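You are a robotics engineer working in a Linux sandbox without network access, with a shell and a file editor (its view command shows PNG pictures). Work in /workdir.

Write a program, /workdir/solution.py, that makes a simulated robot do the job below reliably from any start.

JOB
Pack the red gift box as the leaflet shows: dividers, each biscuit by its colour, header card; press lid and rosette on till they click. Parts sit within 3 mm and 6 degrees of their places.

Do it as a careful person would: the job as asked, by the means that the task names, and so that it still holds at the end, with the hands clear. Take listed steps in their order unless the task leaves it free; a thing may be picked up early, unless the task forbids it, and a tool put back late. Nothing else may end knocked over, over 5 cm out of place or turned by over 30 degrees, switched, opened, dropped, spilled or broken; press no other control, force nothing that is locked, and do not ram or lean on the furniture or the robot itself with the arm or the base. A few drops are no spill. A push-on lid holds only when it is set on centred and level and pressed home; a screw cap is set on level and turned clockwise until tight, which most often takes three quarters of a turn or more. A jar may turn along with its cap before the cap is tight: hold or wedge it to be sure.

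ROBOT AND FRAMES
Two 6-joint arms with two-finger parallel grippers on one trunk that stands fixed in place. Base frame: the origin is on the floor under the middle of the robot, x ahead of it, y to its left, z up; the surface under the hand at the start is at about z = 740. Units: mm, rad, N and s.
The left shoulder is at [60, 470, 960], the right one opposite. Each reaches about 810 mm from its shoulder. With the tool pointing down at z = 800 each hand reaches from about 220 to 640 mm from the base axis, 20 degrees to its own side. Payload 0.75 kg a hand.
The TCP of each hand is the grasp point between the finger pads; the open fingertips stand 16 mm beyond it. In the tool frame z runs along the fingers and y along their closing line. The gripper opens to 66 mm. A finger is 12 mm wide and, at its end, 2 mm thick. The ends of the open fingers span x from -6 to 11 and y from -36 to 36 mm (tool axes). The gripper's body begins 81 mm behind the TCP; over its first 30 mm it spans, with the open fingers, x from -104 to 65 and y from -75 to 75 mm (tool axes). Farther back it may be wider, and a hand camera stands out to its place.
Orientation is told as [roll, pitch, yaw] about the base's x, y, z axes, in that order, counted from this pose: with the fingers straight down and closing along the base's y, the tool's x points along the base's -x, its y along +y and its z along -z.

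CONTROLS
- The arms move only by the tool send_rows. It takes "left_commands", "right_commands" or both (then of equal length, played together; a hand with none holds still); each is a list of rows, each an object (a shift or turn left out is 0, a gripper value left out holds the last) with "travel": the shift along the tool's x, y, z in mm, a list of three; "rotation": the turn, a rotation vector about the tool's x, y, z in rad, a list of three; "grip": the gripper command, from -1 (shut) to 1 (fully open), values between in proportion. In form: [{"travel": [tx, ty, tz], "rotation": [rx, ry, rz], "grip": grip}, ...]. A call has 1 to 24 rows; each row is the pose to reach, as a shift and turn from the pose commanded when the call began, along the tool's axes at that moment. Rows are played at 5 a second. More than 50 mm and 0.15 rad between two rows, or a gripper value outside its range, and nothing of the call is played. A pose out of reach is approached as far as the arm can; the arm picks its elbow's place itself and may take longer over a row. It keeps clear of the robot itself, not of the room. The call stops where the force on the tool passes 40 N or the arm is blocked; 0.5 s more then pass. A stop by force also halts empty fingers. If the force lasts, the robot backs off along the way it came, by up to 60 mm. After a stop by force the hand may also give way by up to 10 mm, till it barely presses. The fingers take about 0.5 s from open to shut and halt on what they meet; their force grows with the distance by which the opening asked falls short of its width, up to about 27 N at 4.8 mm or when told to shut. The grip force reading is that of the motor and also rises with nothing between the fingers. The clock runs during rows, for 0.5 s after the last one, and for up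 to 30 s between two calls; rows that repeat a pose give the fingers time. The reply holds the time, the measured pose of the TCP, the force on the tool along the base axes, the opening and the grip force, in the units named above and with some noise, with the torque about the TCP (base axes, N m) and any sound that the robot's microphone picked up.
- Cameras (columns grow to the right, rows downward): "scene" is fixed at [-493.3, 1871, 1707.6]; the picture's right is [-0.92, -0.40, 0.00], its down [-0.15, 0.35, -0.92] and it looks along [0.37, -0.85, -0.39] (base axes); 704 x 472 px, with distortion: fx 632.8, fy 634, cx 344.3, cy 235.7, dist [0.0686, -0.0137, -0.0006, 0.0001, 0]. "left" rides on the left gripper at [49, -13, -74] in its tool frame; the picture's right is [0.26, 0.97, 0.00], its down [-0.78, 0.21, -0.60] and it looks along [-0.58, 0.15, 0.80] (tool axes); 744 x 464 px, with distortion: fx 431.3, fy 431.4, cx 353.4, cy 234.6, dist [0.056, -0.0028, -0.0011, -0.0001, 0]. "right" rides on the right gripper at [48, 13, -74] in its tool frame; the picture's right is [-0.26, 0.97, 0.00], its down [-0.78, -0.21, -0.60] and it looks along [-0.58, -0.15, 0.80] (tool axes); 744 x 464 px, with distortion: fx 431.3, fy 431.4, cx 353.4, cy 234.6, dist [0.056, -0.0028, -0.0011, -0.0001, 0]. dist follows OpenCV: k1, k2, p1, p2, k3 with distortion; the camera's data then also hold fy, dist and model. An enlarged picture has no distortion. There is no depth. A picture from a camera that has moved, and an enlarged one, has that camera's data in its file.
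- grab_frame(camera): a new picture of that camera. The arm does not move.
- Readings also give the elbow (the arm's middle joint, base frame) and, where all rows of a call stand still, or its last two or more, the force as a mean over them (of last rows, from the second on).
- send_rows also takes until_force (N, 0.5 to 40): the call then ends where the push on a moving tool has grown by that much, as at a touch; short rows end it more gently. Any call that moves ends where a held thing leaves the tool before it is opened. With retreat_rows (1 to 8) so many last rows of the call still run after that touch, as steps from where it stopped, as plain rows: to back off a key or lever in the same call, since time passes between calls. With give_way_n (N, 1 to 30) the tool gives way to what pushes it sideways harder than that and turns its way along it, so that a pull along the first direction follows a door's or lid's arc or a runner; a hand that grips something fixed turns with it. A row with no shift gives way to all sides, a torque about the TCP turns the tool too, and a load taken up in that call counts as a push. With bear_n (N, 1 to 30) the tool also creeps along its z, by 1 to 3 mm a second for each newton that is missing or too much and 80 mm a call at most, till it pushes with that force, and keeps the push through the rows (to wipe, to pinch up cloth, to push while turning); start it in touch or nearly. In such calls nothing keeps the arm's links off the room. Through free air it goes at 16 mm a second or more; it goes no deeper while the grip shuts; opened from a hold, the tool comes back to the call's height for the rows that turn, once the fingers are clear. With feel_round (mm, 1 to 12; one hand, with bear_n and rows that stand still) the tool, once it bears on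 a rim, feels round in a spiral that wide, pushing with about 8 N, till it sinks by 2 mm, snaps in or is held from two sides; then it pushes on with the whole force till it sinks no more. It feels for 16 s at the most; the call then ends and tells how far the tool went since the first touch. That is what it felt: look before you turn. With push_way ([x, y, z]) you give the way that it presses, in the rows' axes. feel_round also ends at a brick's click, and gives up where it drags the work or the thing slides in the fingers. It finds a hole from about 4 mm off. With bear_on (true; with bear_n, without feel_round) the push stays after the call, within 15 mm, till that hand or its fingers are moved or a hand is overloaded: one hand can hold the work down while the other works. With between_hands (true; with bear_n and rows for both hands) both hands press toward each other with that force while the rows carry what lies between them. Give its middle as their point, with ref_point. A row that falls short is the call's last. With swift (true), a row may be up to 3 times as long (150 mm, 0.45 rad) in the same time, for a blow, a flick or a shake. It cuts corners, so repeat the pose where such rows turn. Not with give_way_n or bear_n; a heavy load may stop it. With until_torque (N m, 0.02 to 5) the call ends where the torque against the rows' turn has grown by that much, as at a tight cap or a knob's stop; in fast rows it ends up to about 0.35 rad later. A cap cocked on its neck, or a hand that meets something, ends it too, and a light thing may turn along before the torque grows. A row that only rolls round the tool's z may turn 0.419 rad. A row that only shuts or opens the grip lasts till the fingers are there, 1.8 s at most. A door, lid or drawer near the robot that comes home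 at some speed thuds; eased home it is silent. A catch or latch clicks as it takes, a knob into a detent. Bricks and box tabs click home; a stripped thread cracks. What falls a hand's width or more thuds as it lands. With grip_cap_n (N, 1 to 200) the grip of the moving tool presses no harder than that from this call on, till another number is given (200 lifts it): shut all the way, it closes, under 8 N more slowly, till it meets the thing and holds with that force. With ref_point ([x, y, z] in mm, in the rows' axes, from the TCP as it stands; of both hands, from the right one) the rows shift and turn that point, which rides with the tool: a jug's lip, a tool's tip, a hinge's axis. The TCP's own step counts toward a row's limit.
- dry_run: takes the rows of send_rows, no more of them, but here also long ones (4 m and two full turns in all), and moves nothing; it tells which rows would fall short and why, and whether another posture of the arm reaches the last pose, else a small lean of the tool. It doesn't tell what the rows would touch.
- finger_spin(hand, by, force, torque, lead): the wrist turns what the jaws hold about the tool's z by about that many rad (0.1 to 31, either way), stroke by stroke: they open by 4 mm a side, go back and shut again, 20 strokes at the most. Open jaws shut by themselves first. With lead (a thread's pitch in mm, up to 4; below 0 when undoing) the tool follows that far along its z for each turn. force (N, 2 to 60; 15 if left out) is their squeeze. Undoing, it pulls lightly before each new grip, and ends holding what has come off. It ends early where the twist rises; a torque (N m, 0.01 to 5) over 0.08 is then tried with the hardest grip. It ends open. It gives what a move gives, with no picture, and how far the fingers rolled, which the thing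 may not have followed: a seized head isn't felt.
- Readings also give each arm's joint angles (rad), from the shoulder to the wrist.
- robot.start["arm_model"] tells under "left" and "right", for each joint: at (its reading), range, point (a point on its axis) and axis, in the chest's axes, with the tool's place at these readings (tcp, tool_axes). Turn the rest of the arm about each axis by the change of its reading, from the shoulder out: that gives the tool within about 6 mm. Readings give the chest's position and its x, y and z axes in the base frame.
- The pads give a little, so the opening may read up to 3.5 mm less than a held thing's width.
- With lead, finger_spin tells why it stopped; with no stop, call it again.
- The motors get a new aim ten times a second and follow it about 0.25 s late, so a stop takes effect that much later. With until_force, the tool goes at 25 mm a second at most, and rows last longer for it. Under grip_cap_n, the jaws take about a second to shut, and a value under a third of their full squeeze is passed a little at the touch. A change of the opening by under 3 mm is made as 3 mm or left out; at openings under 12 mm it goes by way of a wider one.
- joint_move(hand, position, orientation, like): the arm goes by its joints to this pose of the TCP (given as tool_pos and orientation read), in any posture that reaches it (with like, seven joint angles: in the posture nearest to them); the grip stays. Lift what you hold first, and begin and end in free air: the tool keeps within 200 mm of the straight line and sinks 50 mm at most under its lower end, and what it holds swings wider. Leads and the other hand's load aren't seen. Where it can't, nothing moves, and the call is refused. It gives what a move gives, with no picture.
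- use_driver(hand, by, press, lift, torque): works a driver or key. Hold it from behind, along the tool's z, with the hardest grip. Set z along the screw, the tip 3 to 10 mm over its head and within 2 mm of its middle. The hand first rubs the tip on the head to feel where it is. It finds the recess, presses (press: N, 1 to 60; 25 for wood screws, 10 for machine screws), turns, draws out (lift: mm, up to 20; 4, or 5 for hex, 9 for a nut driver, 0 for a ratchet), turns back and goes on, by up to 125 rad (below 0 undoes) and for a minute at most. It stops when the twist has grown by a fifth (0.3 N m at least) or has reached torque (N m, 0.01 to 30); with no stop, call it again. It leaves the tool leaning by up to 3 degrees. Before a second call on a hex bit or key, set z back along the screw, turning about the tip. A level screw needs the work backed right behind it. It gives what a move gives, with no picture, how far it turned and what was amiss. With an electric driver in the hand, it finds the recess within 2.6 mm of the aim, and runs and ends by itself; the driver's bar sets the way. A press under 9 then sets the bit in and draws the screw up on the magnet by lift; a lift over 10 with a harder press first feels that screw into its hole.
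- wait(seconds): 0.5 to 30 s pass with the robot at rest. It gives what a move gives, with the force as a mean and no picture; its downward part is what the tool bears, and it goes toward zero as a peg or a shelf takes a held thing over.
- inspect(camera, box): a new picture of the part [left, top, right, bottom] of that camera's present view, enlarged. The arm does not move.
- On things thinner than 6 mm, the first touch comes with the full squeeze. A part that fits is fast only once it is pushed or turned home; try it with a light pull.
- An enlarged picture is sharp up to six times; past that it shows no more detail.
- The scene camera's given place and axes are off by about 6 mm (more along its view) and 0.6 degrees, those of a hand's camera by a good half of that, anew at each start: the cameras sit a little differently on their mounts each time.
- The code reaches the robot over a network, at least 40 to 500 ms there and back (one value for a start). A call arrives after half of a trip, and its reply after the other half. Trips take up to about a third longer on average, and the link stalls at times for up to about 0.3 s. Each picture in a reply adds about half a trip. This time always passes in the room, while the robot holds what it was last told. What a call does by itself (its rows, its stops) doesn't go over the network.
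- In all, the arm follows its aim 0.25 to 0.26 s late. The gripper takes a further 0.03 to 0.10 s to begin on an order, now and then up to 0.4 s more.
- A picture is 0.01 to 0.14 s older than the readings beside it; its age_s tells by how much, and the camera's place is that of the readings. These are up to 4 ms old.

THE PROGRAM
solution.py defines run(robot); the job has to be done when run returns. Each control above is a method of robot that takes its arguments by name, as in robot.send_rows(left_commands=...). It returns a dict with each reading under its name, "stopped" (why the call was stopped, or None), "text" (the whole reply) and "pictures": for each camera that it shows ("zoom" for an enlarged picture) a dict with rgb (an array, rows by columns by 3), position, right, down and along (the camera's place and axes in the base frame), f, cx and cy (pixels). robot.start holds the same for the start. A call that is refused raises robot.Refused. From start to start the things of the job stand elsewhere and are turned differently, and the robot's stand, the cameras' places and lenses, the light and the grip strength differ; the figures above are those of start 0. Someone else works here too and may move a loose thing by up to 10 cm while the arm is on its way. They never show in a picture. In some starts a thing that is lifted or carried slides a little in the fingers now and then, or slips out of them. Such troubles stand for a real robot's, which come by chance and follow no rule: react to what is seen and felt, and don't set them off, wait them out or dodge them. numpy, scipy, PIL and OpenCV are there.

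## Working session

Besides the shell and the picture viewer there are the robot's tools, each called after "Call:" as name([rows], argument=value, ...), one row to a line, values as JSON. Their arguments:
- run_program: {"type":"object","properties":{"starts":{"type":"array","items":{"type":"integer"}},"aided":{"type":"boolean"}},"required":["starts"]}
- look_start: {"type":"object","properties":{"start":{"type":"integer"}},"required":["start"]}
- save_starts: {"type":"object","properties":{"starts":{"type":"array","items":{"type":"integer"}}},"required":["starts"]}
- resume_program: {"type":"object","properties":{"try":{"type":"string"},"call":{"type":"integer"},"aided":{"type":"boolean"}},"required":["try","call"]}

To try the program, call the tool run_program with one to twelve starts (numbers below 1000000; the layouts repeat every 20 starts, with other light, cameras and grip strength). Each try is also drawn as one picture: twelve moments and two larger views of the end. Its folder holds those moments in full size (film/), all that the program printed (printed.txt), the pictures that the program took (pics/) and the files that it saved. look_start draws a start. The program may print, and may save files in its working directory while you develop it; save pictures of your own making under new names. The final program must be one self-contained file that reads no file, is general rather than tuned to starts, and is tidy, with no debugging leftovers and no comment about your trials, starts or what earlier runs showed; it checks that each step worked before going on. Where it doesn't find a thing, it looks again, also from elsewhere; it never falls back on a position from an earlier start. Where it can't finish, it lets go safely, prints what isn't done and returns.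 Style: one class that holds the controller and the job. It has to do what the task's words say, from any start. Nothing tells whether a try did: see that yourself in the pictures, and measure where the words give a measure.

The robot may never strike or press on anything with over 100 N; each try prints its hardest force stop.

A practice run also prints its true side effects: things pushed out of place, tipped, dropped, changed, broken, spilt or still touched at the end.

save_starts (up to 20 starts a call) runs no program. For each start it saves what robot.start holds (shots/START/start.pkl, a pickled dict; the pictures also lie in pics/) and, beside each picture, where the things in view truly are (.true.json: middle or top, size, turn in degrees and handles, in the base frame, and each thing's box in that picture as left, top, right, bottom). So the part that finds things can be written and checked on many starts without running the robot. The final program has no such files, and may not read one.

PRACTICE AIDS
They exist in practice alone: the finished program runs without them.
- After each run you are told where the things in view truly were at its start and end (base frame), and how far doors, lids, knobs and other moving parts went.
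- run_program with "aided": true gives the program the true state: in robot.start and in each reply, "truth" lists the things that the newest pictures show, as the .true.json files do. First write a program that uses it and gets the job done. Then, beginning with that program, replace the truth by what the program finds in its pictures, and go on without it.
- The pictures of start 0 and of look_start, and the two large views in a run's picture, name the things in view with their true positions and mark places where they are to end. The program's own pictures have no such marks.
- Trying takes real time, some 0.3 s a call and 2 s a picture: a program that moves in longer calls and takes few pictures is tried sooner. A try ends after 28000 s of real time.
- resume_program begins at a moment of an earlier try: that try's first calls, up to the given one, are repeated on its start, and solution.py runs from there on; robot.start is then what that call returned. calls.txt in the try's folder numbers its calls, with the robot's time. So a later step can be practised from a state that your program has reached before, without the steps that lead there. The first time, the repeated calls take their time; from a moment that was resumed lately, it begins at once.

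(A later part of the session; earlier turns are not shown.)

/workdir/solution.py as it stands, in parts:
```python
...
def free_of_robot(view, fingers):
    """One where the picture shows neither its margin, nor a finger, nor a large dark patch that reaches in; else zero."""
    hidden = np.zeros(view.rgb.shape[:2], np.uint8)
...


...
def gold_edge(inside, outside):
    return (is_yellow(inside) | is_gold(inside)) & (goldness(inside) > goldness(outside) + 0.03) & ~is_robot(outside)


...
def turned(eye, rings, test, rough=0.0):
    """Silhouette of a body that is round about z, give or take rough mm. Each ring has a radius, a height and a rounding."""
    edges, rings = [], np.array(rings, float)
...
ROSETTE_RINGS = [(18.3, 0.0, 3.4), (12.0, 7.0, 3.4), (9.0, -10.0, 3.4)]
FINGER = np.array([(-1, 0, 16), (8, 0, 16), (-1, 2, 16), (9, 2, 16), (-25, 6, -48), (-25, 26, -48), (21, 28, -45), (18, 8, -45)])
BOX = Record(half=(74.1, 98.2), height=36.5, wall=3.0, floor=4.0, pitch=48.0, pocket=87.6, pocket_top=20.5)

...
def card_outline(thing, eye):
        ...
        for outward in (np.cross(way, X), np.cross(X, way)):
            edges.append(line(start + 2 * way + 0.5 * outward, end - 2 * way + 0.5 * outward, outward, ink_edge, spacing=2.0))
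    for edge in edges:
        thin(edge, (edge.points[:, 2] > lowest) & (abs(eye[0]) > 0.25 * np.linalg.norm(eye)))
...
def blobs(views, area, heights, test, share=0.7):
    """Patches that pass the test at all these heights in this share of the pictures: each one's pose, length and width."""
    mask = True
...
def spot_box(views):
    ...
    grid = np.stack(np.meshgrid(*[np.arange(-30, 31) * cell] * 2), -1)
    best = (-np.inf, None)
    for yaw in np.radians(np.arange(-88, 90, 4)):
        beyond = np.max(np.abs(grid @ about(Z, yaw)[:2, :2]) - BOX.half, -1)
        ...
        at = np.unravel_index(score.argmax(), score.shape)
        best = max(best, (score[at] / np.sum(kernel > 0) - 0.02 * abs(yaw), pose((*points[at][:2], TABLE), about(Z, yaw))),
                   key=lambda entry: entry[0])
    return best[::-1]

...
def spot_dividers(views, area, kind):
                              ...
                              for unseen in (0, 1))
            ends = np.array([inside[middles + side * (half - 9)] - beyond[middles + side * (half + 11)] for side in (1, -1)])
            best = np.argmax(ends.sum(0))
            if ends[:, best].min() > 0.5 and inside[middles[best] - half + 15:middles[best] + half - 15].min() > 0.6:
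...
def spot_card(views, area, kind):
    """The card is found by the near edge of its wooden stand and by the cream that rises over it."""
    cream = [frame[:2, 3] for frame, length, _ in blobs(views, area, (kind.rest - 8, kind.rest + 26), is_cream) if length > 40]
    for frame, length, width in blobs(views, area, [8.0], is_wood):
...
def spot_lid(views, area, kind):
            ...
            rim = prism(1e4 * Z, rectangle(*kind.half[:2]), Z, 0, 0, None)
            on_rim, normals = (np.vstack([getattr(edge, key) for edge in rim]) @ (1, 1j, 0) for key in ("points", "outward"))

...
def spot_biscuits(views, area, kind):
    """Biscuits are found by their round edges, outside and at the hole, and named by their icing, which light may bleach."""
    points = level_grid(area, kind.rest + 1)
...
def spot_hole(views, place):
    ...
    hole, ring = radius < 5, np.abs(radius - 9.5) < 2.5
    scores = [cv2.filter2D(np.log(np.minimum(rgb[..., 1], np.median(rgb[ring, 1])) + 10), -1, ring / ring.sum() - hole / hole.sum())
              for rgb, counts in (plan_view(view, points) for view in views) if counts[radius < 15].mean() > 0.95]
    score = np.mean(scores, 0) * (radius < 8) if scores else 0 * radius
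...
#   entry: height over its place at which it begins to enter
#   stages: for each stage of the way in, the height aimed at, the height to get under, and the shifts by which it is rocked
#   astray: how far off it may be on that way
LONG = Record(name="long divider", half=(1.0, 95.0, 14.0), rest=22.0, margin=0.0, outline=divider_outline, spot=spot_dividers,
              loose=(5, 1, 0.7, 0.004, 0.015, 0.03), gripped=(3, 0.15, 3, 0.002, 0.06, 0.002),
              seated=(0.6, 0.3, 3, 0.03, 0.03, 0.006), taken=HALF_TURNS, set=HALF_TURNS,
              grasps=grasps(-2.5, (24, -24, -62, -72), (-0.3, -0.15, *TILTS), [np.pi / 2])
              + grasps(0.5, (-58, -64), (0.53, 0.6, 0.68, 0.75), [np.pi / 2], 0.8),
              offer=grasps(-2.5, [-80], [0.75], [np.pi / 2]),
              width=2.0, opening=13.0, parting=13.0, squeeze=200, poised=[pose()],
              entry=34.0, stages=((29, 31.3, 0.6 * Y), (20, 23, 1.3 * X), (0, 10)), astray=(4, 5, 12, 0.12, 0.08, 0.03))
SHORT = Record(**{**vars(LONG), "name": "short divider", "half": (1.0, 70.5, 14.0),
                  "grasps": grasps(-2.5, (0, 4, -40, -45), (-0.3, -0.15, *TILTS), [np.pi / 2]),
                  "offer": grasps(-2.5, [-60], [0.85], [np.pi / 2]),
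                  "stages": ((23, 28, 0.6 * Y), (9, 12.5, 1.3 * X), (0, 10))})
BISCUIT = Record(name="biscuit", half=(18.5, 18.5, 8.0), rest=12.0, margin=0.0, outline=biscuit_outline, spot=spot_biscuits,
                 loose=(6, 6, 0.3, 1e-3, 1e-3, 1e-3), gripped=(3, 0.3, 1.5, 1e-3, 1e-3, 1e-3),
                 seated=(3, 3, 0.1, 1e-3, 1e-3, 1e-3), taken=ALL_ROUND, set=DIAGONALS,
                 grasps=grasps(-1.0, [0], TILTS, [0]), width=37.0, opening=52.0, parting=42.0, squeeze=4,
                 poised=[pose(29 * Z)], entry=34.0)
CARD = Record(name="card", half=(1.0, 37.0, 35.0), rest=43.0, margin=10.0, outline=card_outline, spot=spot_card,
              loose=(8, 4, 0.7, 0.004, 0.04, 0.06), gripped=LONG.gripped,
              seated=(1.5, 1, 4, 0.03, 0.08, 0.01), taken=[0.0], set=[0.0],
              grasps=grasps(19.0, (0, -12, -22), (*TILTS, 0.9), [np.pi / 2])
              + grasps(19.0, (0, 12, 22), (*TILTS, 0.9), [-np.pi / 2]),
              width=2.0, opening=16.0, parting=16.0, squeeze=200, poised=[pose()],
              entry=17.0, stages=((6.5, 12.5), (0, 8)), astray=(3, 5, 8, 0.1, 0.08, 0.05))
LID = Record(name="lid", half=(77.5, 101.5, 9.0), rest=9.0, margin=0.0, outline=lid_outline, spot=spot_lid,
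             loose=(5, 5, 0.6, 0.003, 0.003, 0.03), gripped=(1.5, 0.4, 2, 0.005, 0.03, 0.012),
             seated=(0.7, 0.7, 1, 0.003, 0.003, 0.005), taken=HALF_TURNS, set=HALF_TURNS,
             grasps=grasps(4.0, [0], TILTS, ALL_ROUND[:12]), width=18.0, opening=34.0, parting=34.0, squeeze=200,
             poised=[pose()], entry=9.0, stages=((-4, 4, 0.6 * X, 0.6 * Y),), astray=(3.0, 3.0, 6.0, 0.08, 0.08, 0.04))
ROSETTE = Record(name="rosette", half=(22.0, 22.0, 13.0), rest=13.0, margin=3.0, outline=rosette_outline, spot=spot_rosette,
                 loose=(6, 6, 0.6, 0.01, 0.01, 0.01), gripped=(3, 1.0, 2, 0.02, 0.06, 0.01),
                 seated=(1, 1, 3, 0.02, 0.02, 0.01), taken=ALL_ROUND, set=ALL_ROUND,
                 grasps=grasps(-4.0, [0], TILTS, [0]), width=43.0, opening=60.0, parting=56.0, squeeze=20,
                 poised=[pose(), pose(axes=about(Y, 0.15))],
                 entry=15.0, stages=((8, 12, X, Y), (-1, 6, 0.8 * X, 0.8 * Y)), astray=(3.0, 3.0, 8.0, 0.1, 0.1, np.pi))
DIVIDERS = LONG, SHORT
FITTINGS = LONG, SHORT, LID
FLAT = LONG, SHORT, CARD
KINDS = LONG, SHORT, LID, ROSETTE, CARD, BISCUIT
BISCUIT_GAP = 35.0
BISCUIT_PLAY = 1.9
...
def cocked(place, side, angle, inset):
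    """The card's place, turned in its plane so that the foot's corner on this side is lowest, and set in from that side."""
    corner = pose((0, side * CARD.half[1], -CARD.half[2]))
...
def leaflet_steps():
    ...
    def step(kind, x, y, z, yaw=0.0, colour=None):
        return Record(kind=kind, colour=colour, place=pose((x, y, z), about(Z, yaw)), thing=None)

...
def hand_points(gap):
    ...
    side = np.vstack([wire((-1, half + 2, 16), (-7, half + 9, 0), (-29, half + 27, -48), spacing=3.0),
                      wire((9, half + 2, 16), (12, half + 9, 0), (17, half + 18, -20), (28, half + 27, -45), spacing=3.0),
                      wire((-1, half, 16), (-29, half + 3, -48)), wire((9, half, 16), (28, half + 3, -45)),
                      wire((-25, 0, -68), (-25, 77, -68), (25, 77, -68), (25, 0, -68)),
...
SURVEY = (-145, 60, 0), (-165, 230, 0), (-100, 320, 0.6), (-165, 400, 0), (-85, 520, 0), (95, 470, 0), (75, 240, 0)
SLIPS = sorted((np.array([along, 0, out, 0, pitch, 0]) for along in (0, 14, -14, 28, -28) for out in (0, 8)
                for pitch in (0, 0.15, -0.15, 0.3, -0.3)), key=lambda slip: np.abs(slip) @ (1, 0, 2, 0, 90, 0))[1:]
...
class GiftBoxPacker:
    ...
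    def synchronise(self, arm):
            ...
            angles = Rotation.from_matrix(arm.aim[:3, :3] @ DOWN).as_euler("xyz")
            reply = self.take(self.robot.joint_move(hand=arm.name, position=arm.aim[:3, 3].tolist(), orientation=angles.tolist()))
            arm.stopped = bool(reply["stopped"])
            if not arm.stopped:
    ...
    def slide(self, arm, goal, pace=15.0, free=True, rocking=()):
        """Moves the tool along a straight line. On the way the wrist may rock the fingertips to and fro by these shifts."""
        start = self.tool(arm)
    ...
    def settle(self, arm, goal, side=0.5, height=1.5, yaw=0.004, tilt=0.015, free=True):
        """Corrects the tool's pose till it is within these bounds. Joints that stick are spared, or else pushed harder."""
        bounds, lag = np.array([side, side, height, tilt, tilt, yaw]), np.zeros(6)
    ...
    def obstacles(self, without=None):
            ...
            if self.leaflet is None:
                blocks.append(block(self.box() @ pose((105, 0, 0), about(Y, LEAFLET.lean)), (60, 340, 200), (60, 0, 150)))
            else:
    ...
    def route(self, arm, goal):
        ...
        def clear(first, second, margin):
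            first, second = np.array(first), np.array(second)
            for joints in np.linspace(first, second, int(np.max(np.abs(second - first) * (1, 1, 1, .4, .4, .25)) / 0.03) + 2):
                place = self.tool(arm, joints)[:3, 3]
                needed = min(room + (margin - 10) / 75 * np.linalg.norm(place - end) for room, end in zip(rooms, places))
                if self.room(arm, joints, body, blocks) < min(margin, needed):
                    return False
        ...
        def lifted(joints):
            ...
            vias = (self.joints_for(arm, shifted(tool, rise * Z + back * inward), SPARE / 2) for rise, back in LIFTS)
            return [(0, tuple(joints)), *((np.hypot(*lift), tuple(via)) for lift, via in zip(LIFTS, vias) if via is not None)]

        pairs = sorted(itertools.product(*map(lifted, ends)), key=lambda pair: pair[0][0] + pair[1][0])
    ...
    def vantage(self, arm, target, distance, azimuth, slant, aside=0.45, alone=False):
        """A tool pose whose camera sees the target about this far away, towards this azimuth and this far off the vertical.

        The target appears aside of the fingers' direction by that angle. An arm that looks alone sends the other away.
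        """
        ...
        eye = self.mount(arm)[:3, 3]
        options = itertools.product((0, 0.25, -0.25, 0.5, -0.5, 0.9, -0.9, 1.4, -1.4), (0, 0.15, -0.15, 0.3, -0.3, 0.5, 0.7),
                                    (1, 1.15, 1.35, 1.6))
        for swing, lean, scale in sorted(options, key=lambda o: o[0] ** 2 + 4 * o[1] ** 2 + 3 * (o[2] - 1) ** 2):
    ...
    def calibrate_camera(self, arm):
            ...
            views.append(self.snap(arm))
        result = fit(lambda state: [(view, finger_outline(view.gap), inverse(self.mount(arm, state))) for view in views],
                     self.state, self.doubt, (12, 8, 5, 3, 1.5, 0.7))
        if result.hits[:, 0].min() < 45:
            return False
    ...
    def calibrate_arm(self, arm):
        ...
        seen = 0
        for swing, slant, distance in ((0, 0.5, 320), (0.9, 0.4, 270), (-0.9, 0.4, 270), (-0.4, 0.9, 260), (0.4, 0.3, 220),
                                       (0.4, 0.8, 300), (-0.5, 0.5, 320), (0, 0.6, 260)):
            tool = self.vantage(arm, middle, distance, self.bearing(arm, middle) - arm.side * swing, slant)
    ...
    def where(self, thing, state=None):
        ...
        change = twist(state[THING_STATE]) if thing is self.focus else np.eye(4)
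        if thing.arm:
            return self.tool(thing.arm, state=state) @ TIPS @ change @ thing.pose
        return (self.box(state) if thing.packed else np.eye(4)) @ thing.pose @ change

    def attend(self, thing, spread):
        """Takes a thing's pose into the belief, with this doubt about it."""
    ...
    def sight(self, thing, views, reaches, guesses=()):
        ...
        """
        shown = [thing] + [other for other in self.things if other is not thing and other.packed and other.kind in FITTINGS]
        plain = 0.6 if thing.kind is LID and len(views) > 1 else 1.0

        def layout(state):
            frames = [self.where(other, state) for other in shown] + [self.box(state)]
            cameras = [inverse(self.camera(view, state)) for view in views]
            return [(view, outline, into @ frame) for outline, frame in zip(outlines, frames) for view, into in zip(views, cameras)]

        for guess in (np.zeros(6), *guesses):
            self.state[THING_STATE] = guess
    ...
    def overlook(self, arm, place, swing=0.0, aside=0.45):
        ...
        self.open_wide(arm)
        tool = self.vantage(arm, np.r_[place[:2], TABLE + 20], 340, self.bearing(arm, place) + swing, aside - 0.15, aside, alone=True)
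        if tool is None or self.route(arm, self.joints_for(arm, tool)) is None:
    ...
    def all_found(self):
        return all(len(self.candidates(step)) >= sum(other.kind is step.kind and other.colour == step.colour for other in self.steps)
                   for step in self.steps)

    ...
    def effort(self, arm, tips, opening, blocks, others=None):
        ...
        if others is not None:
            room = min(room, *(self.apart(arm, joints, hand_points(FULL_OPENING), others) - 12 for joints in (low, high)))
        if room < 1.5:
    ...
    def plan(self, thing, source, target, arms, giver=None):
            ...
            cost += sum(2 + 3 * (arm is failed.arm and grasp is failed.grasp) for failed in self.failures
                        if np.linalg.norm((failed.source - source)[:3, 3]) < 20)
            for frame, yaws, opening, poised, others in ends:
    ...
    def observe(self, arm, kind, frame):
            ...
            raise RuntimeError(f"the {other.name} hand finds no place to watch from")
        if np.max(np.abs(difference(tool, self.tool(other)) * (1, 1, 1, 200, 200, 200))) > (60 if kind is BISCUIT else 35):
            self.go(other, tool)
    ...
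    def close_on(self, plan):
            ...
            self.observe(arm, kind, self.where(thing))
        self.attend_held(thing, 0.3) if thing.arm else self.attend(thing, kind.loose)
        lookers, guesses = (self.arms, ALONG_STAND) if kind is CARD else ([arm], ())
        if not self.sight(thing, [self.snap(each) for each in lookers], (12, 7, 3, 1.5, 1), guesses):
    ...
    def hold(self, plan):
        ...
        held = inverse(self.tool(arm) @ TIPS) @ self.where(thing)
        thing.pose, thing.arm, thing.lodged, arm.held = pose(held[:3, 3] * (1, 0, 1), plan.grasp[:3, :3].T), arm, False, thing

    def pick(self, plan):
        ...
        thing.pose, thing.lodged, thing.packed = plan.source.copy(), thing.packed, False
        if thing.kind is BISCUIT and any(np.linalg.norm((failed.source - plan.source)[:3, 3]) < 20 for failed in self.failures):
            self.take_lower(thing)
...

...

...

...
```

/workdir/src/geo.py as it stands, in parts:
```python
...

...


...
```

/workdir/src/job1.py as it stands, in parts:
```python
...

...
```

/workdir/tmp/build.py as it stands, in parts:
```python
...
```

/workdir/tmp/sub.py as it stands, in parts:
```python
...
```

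```bash
cd /workdir && cp -r src tmp/src_before_tidy && cp solution.py tmp/before_tidy.py && python - <<'E'
exec(open('tmp/sub.py').read())
V,T,A,J1,J2,J3,J4=('src/%s.py'%n for n in 'vis things arm job1 job2 job3 job4'.split())
sub(V,'"""One where the picture shows neither its margin, nor a finger, nor a large dark patch that reaches in; else zero."""','"""Zero on the picture\'s margin, on the fingers and on large dark patches that reach in; else one."""')
sub(V,'"""Silhouette of a body that is round about z, give or take rough mm. Each ring has a radius, a height and a rounding."""','"""Silhouette of a body that is round about z, give or take rough mm. A ring is radius, height and rounding."""')
sub(V,'''    return (is_yellow(inside) | is_gold(inside)) & (goldness(inside) > goldness(outside) + 0.03) & ~is_robot(outside)''','''    return (is_yellow(inside) | is_gold(inside)) & (goldness(inside) > goldness(outside) + 0.03) & ~is_robot(outside)''')
sub(T,'''FINGER = np.array([(-1, 0, 16), (8, 0, 16), (-1, 2, 16), (9, 2, 16), (-25, 6, -48), (-25, 26, -48), (21, 28, -45), (18, 8, -45)])''',
'''FINGER = np.array([(-1, 0, 16), (8, 0, 16), (-1, 2, 16), (9, 2, 16),
                   (-25, 6, -48), (-25, 26, -48), (21, 28, -45), (18, 8, -45)])''')
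sub(T,'''            edges.append(line(start + 2 * way + 0.5 * outward, end - 2 * way + 0.5 * outward, outward, ink_edge, spacing=2.0))''',
'''            edges.append(line(start + 2 * way + 0.5 * outward, end - 2 * way + 0.5 * outward,
                              outward, ink_edge, spacing=2.0))''')
sub(T,'''"""Patches that pass the test at all these heights in this share of the pictures: each one's pose, length and width."""''','''"""Pose, length and width of each patch that passes the test at all these heights in this share of the pictures."""''')
sub(T,'''        best = max(best, (score[at] / np.sum(kernel > 0) - 0.02 * abs(yaw), pose((*points[at][:2], TABLE), about(Z, yaw))),
                   key=lambda entry: entry[0])
    return best[::-1]''','''        fits.append((pose((*points[at][:2], TABLE), about(Z, yaw)), score[at] / np.sum(kernel > 0) - 0.02 * abs(yaw)))
    return max(fits, key=lambda entry: entry[1])''')
sub(T,"    best = (-np.inf, None)\n","    fits = []\n")
sub(T,'''            ends = np.array([inside[middles + side * (half - 9)] - beyond[middles + side * (half + 11)] for side in (1, -1)])''',
'''            ends = np.array([inside[middles + side * (half - 9)] - beyond[middles + side * (half + 11)]
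                             for side in (1, -1)])''')
sub(T,'''    cream = [frame[:2, 3] for frame, length, _ in blobs(views, area, (kind.rest - 8, kind.rest + 26), is_cream) if length > 40]''',
'''    heights = kind.rest - 8, kind.rest + 26
    cream = [frame[:2, 3] for frame, length, _ in blobs(views, area, heights, is_cream) if length > 40]''')
sub(T,'''            on_rim, normals = (np.vstack([getattr(edge, key) for edge in rim]) @ (1, 1j, 0) for key in ("points", "outward"))''',
'''            on_rim = np.vstack([edge.points for edge in rim]) @ (1, 1j, 0)
            normals = np.vstack([edge.outward for edge in rim]) @ (1, 1j, 0)''')
sub(T,'''"""Biscuits are found by their round edges, outside and at the hole, and named by their icing, which light may bleach."""''','''"""Biscuits are found by their round edges, outside and at the hole, and named by their icing."""''')
sub(T,'''    scores = [cv2.filter2D(np.log(np.minimum(rgb[..., 1], np.median(rgb[ring, 1])) + 10), -1, ring / ring.sum() - hole / hole.sum())
''','''    kernel = ring / ring.sum() - hole / hole.sum()
    scores = [cv2.filter2D(np.log(np.minimum(rgb[..., 1], np.median(rgb[ring, 1])) + 10), -1, kernel)
''')
sub(T,"#   stages: for each stage of the way in, the height aimed at, the height to get under, and the shifts by which it is rocked","#   stages: for each stage of the way in, the height aimed at, the height to get under, and the shifts that rock it")
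cut(T,'LONG = Record(','DIVIDERS = LONG','''LONG = Record(
    name="long divider", half=(1.0, 95.0, 14.0), rest=22.0, margin=0.0, outline=divider_outline, spot=spot_dividers,
    loose=(5, 1, 0.7, 0.004, 0.015, 0.03), gripped=(3, 0.15, 3, 0.002, 0.06, 0.002),
    seated=(0.6, 0.3, 3, 0.03, 0.03, 0.006), taken=HALF_TURNS, set=HALF_TURNS,
    grasps=grasps(-2.5, (24, -24, -62, -72), (-0.3, -0.15, *TILTS), [np.pi / 2])
    + grasps(0.5, (-58, -64), (0.53, 0.6, 0.68, 0.75), [np.pi / 2], 0.8),
    offer=grasps(-2.5, [-80], [0.75], [np.pi / 2]),
    width=2.0, opening=13.0, parting=13.0, squeeze=200, poised=[pose()],
    entry=34.0, stages=((29, 31.3, 0.6 * Y), (20, 23, 1.3 * X), (0, 10)), astray=(4, 5, 12, 0.12, 0.08, 0.03))
SHORT = Record(**vars(LONG) | dict(
    name="short divider", half=(1.0, 70.5, 14.0),
    grasps=grasps(-2.5, (0, 4, -40, -45), (-0.3, -0.15, *TILTS), [np.pi / 2]),
    offer=grasps(-2.5, [-60], [0.85], [np.pi / 2]),
    stages=((23, 28, 0.6 * Y), (9, 12.5, 1.3 * X), (0, 10))))
BISCUIT = Record(
    name="biscuit", half=(18.5, 18.5, 8.0), rest=12.0, margin=0.0, outline=biscuit_outline, spot=spot_biscuits,
    loose=(6, 6, 0.3, 1e-3, 1e-3, 1e-3), gripped=(3, 0.3, 1.5, 1e-3, 1e-3, 1e-3),
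    seated=(3, 3, 0.1, 1e-3, 1e-3, 1e-3), taken=ALL_ROUND, set=DIAGONALS,
    grasps=grasps(-1.0, [0], TILTS, [0]),
    width=37.0, opening=52.0, parting=42.0, squeeze=4, poised=[pose(29 * Z)], entry=34.0)
CARD = Record(
    name="card", half=(1.0, 37.0, 35.0), rest=43.0, margin=10.0, outline=card_outline, spot=spot_card,
    loose=(8, 4, 0.7, 0.004, 0.04, 0.06), gripped=LONG.gripped,
    seated=(1.5, 1, 4, 0.03, 0.08, 0.01), taken=[0.0], set=[0.0],
    grasps=grasps(19.0, (0, -12, -22), (*TILTS, 0.9), [np.pi / 2])
    + grasps(19.0, (0, 12, 22), (*TILTS, 0.9), [-np.pi / 2]),
    width=2.0, opening=16.0, parting=16.0, squeeze=200, poised=[pose()],
    entry=17.0, stages=((6.5, 12.5), (0, 8)), astray=(3, 5, 8, 0.1, 0.08, 0.05))
LID = Record(
    name="lid", half=(77.5, 101.5, 9.0), rest=9.0, margin=0.0, outline=lid_outline, spot=spot_lid,
    loose=(5, 5, 0.6, 0.003, 0.003, 0.03), gripped=(1.5, 0.4, 2, 0.005, 0.03, 0.012),
    seated=(0.7, 0.7, 1, 0.003, 0.003, 0.005), taken=HALF_TURNS, set=HALF_TURNS,
    grasps=grasps(4.0, [0], TILTS, ALL_ROUND[:12]),
    width=18.0, opening=34.0, parting=34.0, squeeze=200, poised=[pose()],
    entry=9.0, stages=((-4, 4, 0.6 * X, 0.6 * Y),), astray=(3.0, 3.0, 6.0, 0.08, 0.08, 0.04))
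ROSETTE = Record(
    name="rosette", half=(22.0, 22.0, 13.0), rest=13.0, margin=3.0, outline=rosette_outline, spot=spot_rosette,
    loose=(6, 6, 0.6, 0.01, 0.01, 0.01), gripped=(3, 1.0, 2, 0.02, 0.06, 0.01),
    seated=(1, 1, 3, 0.02, 0.02, 0.01), taken=ALL_ROUND, set=ALL_ROUND,
    grasps=grasps(-4.0, [0], TILTS, [0]),
    width=43.0, opening=60.0, parting=56.0, squeeze=20, poised=[pose(), pose(axes=about(Y, 0.15))],
    entry=15.0, stages=((8, 12, X, Y), (-1, 6, 0.8 * X, 0.8 * Y)), astray=(3.0, 3.0, 8.0, 0.1, 0.1, np.pi))
''')
sub(T,'''"""The card's place, turned in its plane so that the foot's corner on this side is lowest, and set in from that side."""''','''"""The card's place, turned in its plane so that the corner on this side is lowest, and set in from that side."""''')
sub(A,'''                      wire((9, half + 2, 16), (12, half + 9, 0), (17, half + 18, -20), (28, half + 27, -45), spacing=3.0),''',
'''                      wire((9, half + 2, 16), (12, half + 9, 0), (17, half + 18, -20), (28, half + 27, -45),
                           spacing=3.0),''')
sub(J1,'''            reply = self.take(self.robot.joint_move(hand=arm.name, position=arm.aim[:3, 3].tolist(), orientation=angles.tolist()))
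            arm.stopped = bool(reply["stopped"])''','''            reply = self.robot.joint_move(hand=arm.name, position=arm.aim[:3, 3].tolist(), orientation=angles.tolist())
            arm.stopped = bool(self.take(reply)["stopped"])''')
sub(J1,'"""Moves the tool along a straight line. On the way the wrist may rock the fingertips to and fro by these shifts."""','"""Moves the tool along a straight line. On the way the wrist may rock the fingertips by these shifts."""')
sub(J1,'''"""Corrects the tool's pose till it is within these bounds. Joints that stick are spared, or else pushed harder."""''','''"""Corrects the tool's pose till it is within these bounds. Joints that stick are spared, or pushed harder."""''')
sub(J1,'''                blocks.append(block(self.box() @ pose((105, 0, 0), about(Y, LEAFLET.lean)), (60, 340, 200), (60, 0, 150)))''',
'''                behind = self.box() @ pose((105, 0, 0), about(Y, LEAFLET.lean))
                blocks.append(block(behind, (60, 340, 200), (60, 0, 150)))''')
sub(J1,'''            for joints in np.linspace(first, second, int(np.max(np.abs(second - first) * (1, 1, 1, .4, .4, .25)) / 0.03) + 2):
                place = self.tool(arm, joints)[:3, 3]
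                needed = min(room + (margin - 10) / 75 * np.linalg.norm(place - end) for room, end in zip(rooms, places))
''','''            count = int(np.max(np.abs(second - first) * (1, 1, 1, 0.4, 0.4, 0.25)) / 0.03) + 2
            for joints in np.linspace(first, second, count):
                distances = np.linalg.norm(places - self.tool(arm, joints)[:3, 3], axis=1)
                needed = min(rooms + (margin - 10) / 75 * distances)
''')
sub(J1,'''            return [(0, tuple(joints)), *((np.hypot(*lift), tuple(via)) for lift, via in zip(LIFTS, vias) if via is not None)]''',
'''            return [(0, tuple(joints)),
                    *((np.hypot(*lift), tuple(via)) for lift, via in zip(LIFTS, vias) if via is not None)]''')
sub(J1,'''        """A tool pose whose camera sees the target about this far away, towards this azimuth and this far off the vertical.

        The target appears aside of the fingers' direction by that angle. An arm that looks alone sends the other away.''',
'''        """A tool pose whose camera sees the target at about this distance, azimuth and slant from the vertical.

        The target appears aside of the fingers' direction by that angle. An arm that looks alone sends the other away.''')
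sub(J1,'''        options = itertools.product((0, 0.25, -0.25, 0.5, -0.5, 0.9, -0.9, 1.4, -1.4), (0, 0.15, -0.15, 0.3, -0.3, 0.5, 0.7),
                                    (1, 1.15, 1.35, 1.6))''','''        options = itertools.product((0, 0.25, -0.25, 0.5, -0.5, 0.9, -0.9, 1.4, -1.4),
                                    (0, 0.15, -0.15, 0.3, -0.3, 0.5, 0.7), (1, 1.15, 1.35, 1.6))''')
sub(J1,'''        result = fit(lambda state: [(view, finger_outline(view.gap), inverse(self.mount(arm, state))) for view in views],
                     self.state, self.doubt, (12, 8, 5, 3, 1.5, 0.7))
''','''
        def layout(state):
            return [(view, finger_outline(view.gap), inverse(self.mount(arm, state))) for view in views]

        result = fit(layout, self.state, self.doubt, (12, 8, 5, 3, 1.5, 0.7))
''')
sub(J1,'''        for swing, slant, distance in ((0, 0.5, 320), (0.9, 0.4, 270), (-0.9, 0.4, 270), (-0.4, 0.9, 260), (0.4, 0.3, 220),
                                       (0.4, 0.8, 300), (-0.5, 0.5, 320), (0, 0.6, 260)):''','''        for swing, slant, distance in ROUND_THE_BOX:''')
sub(J1,'''SLIPS = sorted(''','''ROUND_THE_BOX = ((0, 0.5, 320), (0.9, 0.4, 270), (-0.9, 0.4, 270), (-0.4, 0.9, 260), (0.4, 0.3, 220),
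                 (0.4, 0.8, 300), (-0.5, 0.5, 320), (0, 0.6, 260))
SLIPS = sorted(''')
sub(J2,'''        shown = [thing] + [other for other in self.things if other is not thing and other.packed and other.kind in FITTINGS]''',
'''        shown = [thing] + [other for other in self.things
                           if other is not thing and other.packed and other.kind in FITTINGS]''')
sub(J2,'''            return [(view, outline, into @ frame) for outline, frame in zip(outlines, frames) for view, into in zip(views, cameras)]''',
'''            return [(view, outline, into @ frame)
                    for outline, frame in zip(outlines, frames) for view, into in zip(views, cameras)]''')
sub(J2,'''        tool = self.vantage(arm, np.r_[place[:2], TABLE + 20], 340, self.bearing(arm, place) + swing, aside - 0.15, aside, alone=True)''',
'''        target, azimuth = np.r_[place[:2], TABLE + 20], self.bearing(arm, place) + swing
        tool = self.vantage(arm, target, 340, azimuth, aside - 0.15, aside, alone=True)''')
sub(J2,'''        return all(len(self.candidates(step)) >= sum(other.kind is step.kind and other.colour == step.colour for other in self.steps)
                   for step in self.steps)''','''        names = [step.name for step in self.steps]
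        return all(len(self.candidates(step)) >= names.count(step.name) for step in self.steps)''')
sub(T,'''        return Record(kind=kind, colour=colour, place=pose((x, y, z), about(Z, yaw)), thing=None)''',
'''        name = f"{colour} {kind.name}" if colour else kind.name
        return Record(name=name, kind=kind, colour=colour, place=pose((x, y, z), about(Z, yaw)), thing=None)''')
sub(J4,'''        undone = [" ".join(filter(None, (step.colour, step.kind.name))) for step in self.steps if step.thing is None]''','''        undone = [step.name for step in self.steps if step.thing is None]''')
sub(J4,'''f"no {step.kind.name} could be brought to its place"''','''f"no {step.name} could be brought to its place"''')
sub(J3,'''            room = min(room, *(self.apart(arm, joints, hand_points(FULL_OPENING), others) - 12 for joints in (low, high)))''',
'''            wide = hand_points(FULL_OPENING)
            room = min(room, *(self.apart(arm, joints, wide, others) - 12 for joints in (low, high)))''')
sub(J3,'''        if np.max(np.abs(difference(tool, self.tool(other)) * (1, 1, 1, 200, 200, 200))) > (60 if kind is BISCUIT else 35):''',
'''        away = np.max(np.abs(difference(tool, self.tool(other)) * (1, 1, 1, 200, 200, 200)))
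        if away > (60 if kind is BISCUIT else 35):''')
sub(J3,'''        thing.pose, thing.arm, thing.lodged, arm.held = pose(held[:3, 3] * (1, 0, 1), plan.grasp[:3, :3].T), arm, False, thing''',
'''        thing.pose = pose(held[:3, 3] * (1, 0, 1), plan.grasp[:3, :3].T)
        thing.arm, thing.lodged, arm.held = arm, False, thing''')
sub(J3,'''        if thing.kind is BISCUIT and any(np.linalg.norm((failed.source - plan.source)[:3, 3]) < 20 for failed in self.failures):''',
'''        if thing.kind is BISCUIT and any(distance(failed.source, plan.source) < 20 for failed in self.failures):''')
sub(J3,'''if np.linalg.norm((failed.source - source)[:3, 3]) < 20)''','''if distance(failed.source, source) < 20)''')
sub(J4,'''        things = [thing for thing in things if thing.packed and np.linalg.norm((thing.pose - step.place)[:3, 3]) < 24] or things''',
'''        things = [thing for thing in things if thing.packed and distance(thing.pose, step.place) < 24] or things''')
sub(J4,'''np.linalg.norm((plan.place - step.place)[:3, 3]) < 15''','''distance(plan.place, step.place) < 15''')
sub('src/geo.py','''def yaw_of(frame):
    return np.arctan2(frame[1, 0] - frame[0, 1], frame[0, 0] + frame[1, 1])
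''','''def distance(frame, other):
    return np.linalg.norm(frame[:3, 3] - other[:3, 3])
''')
sub('tmp/hooks.py',"_print = print\n","_print = print\ndef yaw_of(frame): return np.arctan2(frame[1, 0] - frame[0, 1], frame[0, 0] + frame[1, 1])\n")
sub(J3,'''"""Brings the shut fingers of the handier arm to just over a point on a thing. Gives that arm, and its pose there."""''','''"""Brings the handier arm's shut fingers to just over a point on a thing. Gives the arm and its pose there."""''')
sub(J3,'''            return lean_cost(lean) + max(self.effort(arm, self.goal(arm, place) @ TIPS, 0.0, blocks) for place in places)''',
'''            efforts = (self.effort(arm, self.goal(arm, place) @ TIPS, 0.0, blocks) for place in places)
            return lean_cost(lean) + max(efforts)''')
sub(J3,'''"""Pushes the leaning card upright with the near finger, so that it slides home. The tips would hold it upright."""''',
'''"""Pushes the leaning card upright with the near finger, so that it slides home.

        The pose of the tips, in the box's frame, is that at which they would hold the upright card.
        """''')
sub(J3,'''                    self.attempt(self.stroke, step.thing, carry(self.where(step.thing), BISCUIT.half[2] * Z), shift(step))''',
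'''                    top = carry(self.where(step.thing), BISCUIT.half[2] * Z)
                    self.attempt(self.stroke, step.thing, top, shift(step))''')
sub(J3,'''            if not self.send(arm, [{}] * 12, bear_n=force, push_way=(-self.tool(arm)[2, :3]).tolist()) or self.clicks > clicks:''',
'''            down = (-self.tool(arm)[2, :3]).tolist()
            if not self.send(arm, [{}] * 12, bear_n=force, push_way=down) or self.clicks > clicks:''')
sub(J4,'''"""A plan by which one hand brings a part to the stopover, so that the other can take it to the place; or None."""''','''"""A plan by which one hand brings a part to the stopover for the other to take it to the place; or None."""''')
sub(J4,'''        kind = plan.thing.kind
        setting = self.insert if kind in DIVIDERS else self.tuck if kind is CARD else self.lower if kind is BISCUIT else self.press_on
        (setting if self.in_box(self.box() @ plan.place) else self.set_down)(plan.arm, plan.place)
''','''        if not self.in_box(self.box() @ plan.place):
            self.set_down(plan.arm, plan.place)
        elif plan.thing.kind in DIVIDERS:
            self.insert(plan.arm, plan.place)
        elif plan.thing.kind is BISCUIT:
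            self.lower(plan.arm, plan.place)
        elif plan.thing.kind is CARD:
            self.tuck(plan.arm, plan.place)
        else:
            self.press_on(plan.arm, plan.place)
''')
sub(J4,'''"""Tells whether the part got to the plan's place. One that cannot be set there is put back, unless it is flat."""''','''"""Tells whether the part got to the plan's place. One that cannot be set there is put back, unless flat."""''')
sub(J3,'''        self.attend_held(thing, 0.3) if thing.arm else self.attend(thing, kind.loose)
''','''        if thing.arm:
            self.attend_held(thing, 0.3)
        else:
            self.attend(thing, kind.loose)
''')
E
python tmp/build.py; awk '{ if (length($0) > 120) print NR": "$0 }' solution.py
cat > tmp/lint.py <<'E'
import ast,re,builtins,symtable
s=open('/workdir/solution.py').read(); t=ast.parse(s)
names=[n.name for n in ast.walk(t) if isinstance(n,(ast.FunctionDef,ast.ClassDef))]
glob=set()
for n in t.body:
    if isinstance(n,ast.Assign):
        for x in n.targets:
            for y in ast.walk(x):
                if isinstance(y,ast.Name): glob.add(y.id)
    elif isinstance(n,(ast.FunctionDef,ast.ClassDef)): glob.add(n.name)
    elif isinstance(n,(ast.Import,ast.ImportFrom)):
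        for a in n.names: glob.add(a.asname or a.name)
for n in set(names)|glob:
    if len(re.findall(r'\b%s\b'%n,s))<2: print('unused',n)
def walk(tab):
    for sy in tab.get_symbols():
        n=sy.get_name()
        if sy.is_global() and n not in glob and not hasattr(builtins,n): print('undefined',n,tab.get_name())
        if tab.get_type()=='function' and sy.is_local() and (n in glob or hasattr(builtins,n)) and n!='_': print('shadows',n,tab.get_name())
        if tab.get_type()=='function' and sy.is_local() and not sy.is_referenced() and n not in('_','self') and not any(n in c.get_identifiers() for c in tab.get_children()): print('unused local',n,tab.get_name())
    for c in tab.get_children(): walk(c)
walk(symtable.symtable(s,'s','exec'))
E
python tmp/lint.py
```

```text
2075 lines
unused __init__
undefined colour top
undefined test top
undefined yaw top
undefined x top
undefined y top
undefined along top
undefined rise top
undefined pitch top
unused local half_x rectangle
unused local half_y rectangle
unused local middle_x rectangle
unused local .0 genexpr
unused local key genexpr
unused local .0 genexpr
unused local .0 genexpr
unused local .0 genexpr
unused local nearby fit
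unused local i fit
unused local face card_outline
unused local thing rosette_outline
unused local .0 genexpr
unused local box spot_leaflet
unused local frame inks
unused local points inks
unused local strip spot_dividers
unused local beyond spot_dividers
unused local .0 genexpr
unused local .0 genexpr
unused local .0 genexpr
unused local .0 genexpr
unused local .0 genexpr
unused local .0 genexpr
unused local rims spot_biscuits
unused local double spot_biscuits
unused local .0 genexpr
unused local .0 genexpr
unused local .0 genexpr
unused local .0 genexpr
unused local .0 genexpr
unused local kernel spot_hole
unused local .0 genexpr
unused local height grasps
unused local cost grasps
unused local .0 genexpr
unused local .0 genexpr
unused local .0 genexpr
unused local tool jacobian
unused local spacing wire
unused local .0 genexpr
unused local last play
unused local .0 genexpr
shadows run follow
unused local wrist slide
unused local .0 genexpr
unused local .0 genexpr
unused local x body
unused local y body
unused local .0 genexpr
unused local .0 genexpr
unused local .0 genexpr
unused local .0 genexpr
unused local .0 genexpr
shadows distance vantage
unused local state layout
shadows distance calibrate_arm
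unused local cameras layout
unused local taken spot
unused local .0 genexpr
unused local .0 genexpr
unused local step candidates
unused local .0 genexpr
unused local .0 genexpr
unused local arm search
unused local .0 genexpr
unused local .0 genexpr
unused local .0 genexpr
unused local frame plan
unused local poised plan
unused local .0 genexpr
unused local .0 genexpr
unused local points watch
unused local .0 genexpr
unused local seen examine
unused local .0 genexpr
unused local .0 genexpr
unused local .0 genexpr
unused local .0 genexpr
unused local .0 genexpr
unused local .0 genexpr
unused local .0 genexpr
unused local .0 genexpr
unused local .0 genexpr
unused local swing stopovers
unused local blocks stopovers
unused local .0 genexpr
unused local .0 genexpr
unused local .0 genexpr
unused local side pack
```

```bash
cd /workdir && python - <<'E'
exec(open('tmp/sub.py').read())
J1='src/job1.py'
sub(J1,"            run = np.abs(joints - since)\n            lead = np.where(way > 0, *arm.lead) * np.where(run < 5e-4, 0, 0.8 + 0.2 * np.minimum(run / 0.01, 1))","            gone = np.abs(joints - since)\n            lead = np.where(way > 0, *arm.lead) * np.where(gone < 5e-4, 0, 0.8 + 0.2 * np.minimum(gone / 0.01, 1))")
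sub(J1,"* (run > 0.002)","* (gone > 0.002)")
sub(J1,"def vantage(self, arm, target, distance,","def vantage(self, arm, target, away,")
sub(J1,"scale * distance * np","scale * away * np")
sub(J1,"for swing, slant, distance in ROUND","for swing, slant, away in ROUND")
sub(J1,"self.vantage(arm, middle, distance,","self.vantage(arm, middle, away,")
sub(J1,"sees the target at about this distance, azimuth and slant from the vertical.","sees the target about this far away, at this azimuth and slant from the vertical.")
E
python tmp/build.py; awk '{ if (length($0) > 120) print NR": "$0 }' solution.py; python tmp/lint.py | grep -v "unused local\|top$"; grep -n "#" solution.py | head -40
```

```text
2075 lines
unused __init__
14:# ---------------------------------------------------------------- poses
84:# ---------------------------------------------------------------- pictures
235:# ---------------------------------------------------------------- outlines
289:# ---------------------------------------------------------------- fitting outlines to pictures
376:# ---------------------------------------------------------------- the things
464:# ---------------------------------------------------------------- maps of the table
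653:# ---------------------------------------------------------------- kinds of parts
666:# A part's frame lies at its middle, z up, and a flat part's x is its normal; the lid's lies at the foot of its knob.
667:#   rest: height of that frame over the table where the part is laid out
668:#   margin: room that the hands leave round it there
669:#   loose, gripped, seated: doubt about its pose there, in the fingers and in its place
670:#   taken, set: turns about z that change nothing where it is taken and where it is set
671:#   grasps, offer: how it is held to be set down, and to be handed to the other hand
672:#   width, opening, parting, squeeze: for the fingers
673:#   poised: its poses in the frame of its place for which the hand needs reach and room
674:#   entry: height over its place at which it begins to enter
675:#   stages: for each stage of the way in, the height aimed at, the height to get under, and the shifts that rock it
676:#   astray: how far off it may be on that way
731:# The leaflet's rows of biscuits from near to far, each from left to right.
765:# ---------------------------------------------------------------- the arms
837:# ---------------------------------------------------------------- room for the hands
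894:# ---------------------------------------------------------------- the controller and the job
937:    # ------------------------------------------------------------ readings and belief
980:    # ------------------------------------------------------------ moving
1102:    # ------------------------------------------------------------ keeping clear
1203:    # ------------------------------------------------------------ looking
1260:    # ------------------------------------------------------------ calibration
1347:    # ------------------------------------------------------------ finding the parts
1485:    # ------------------------------------------------------------ planning
1536:    # ------------------------------------------------------------ watching a part
1571:    # ------------------------------------------------------------ taking and setting
1943:    # ------------------------------------------------------------ the job
```

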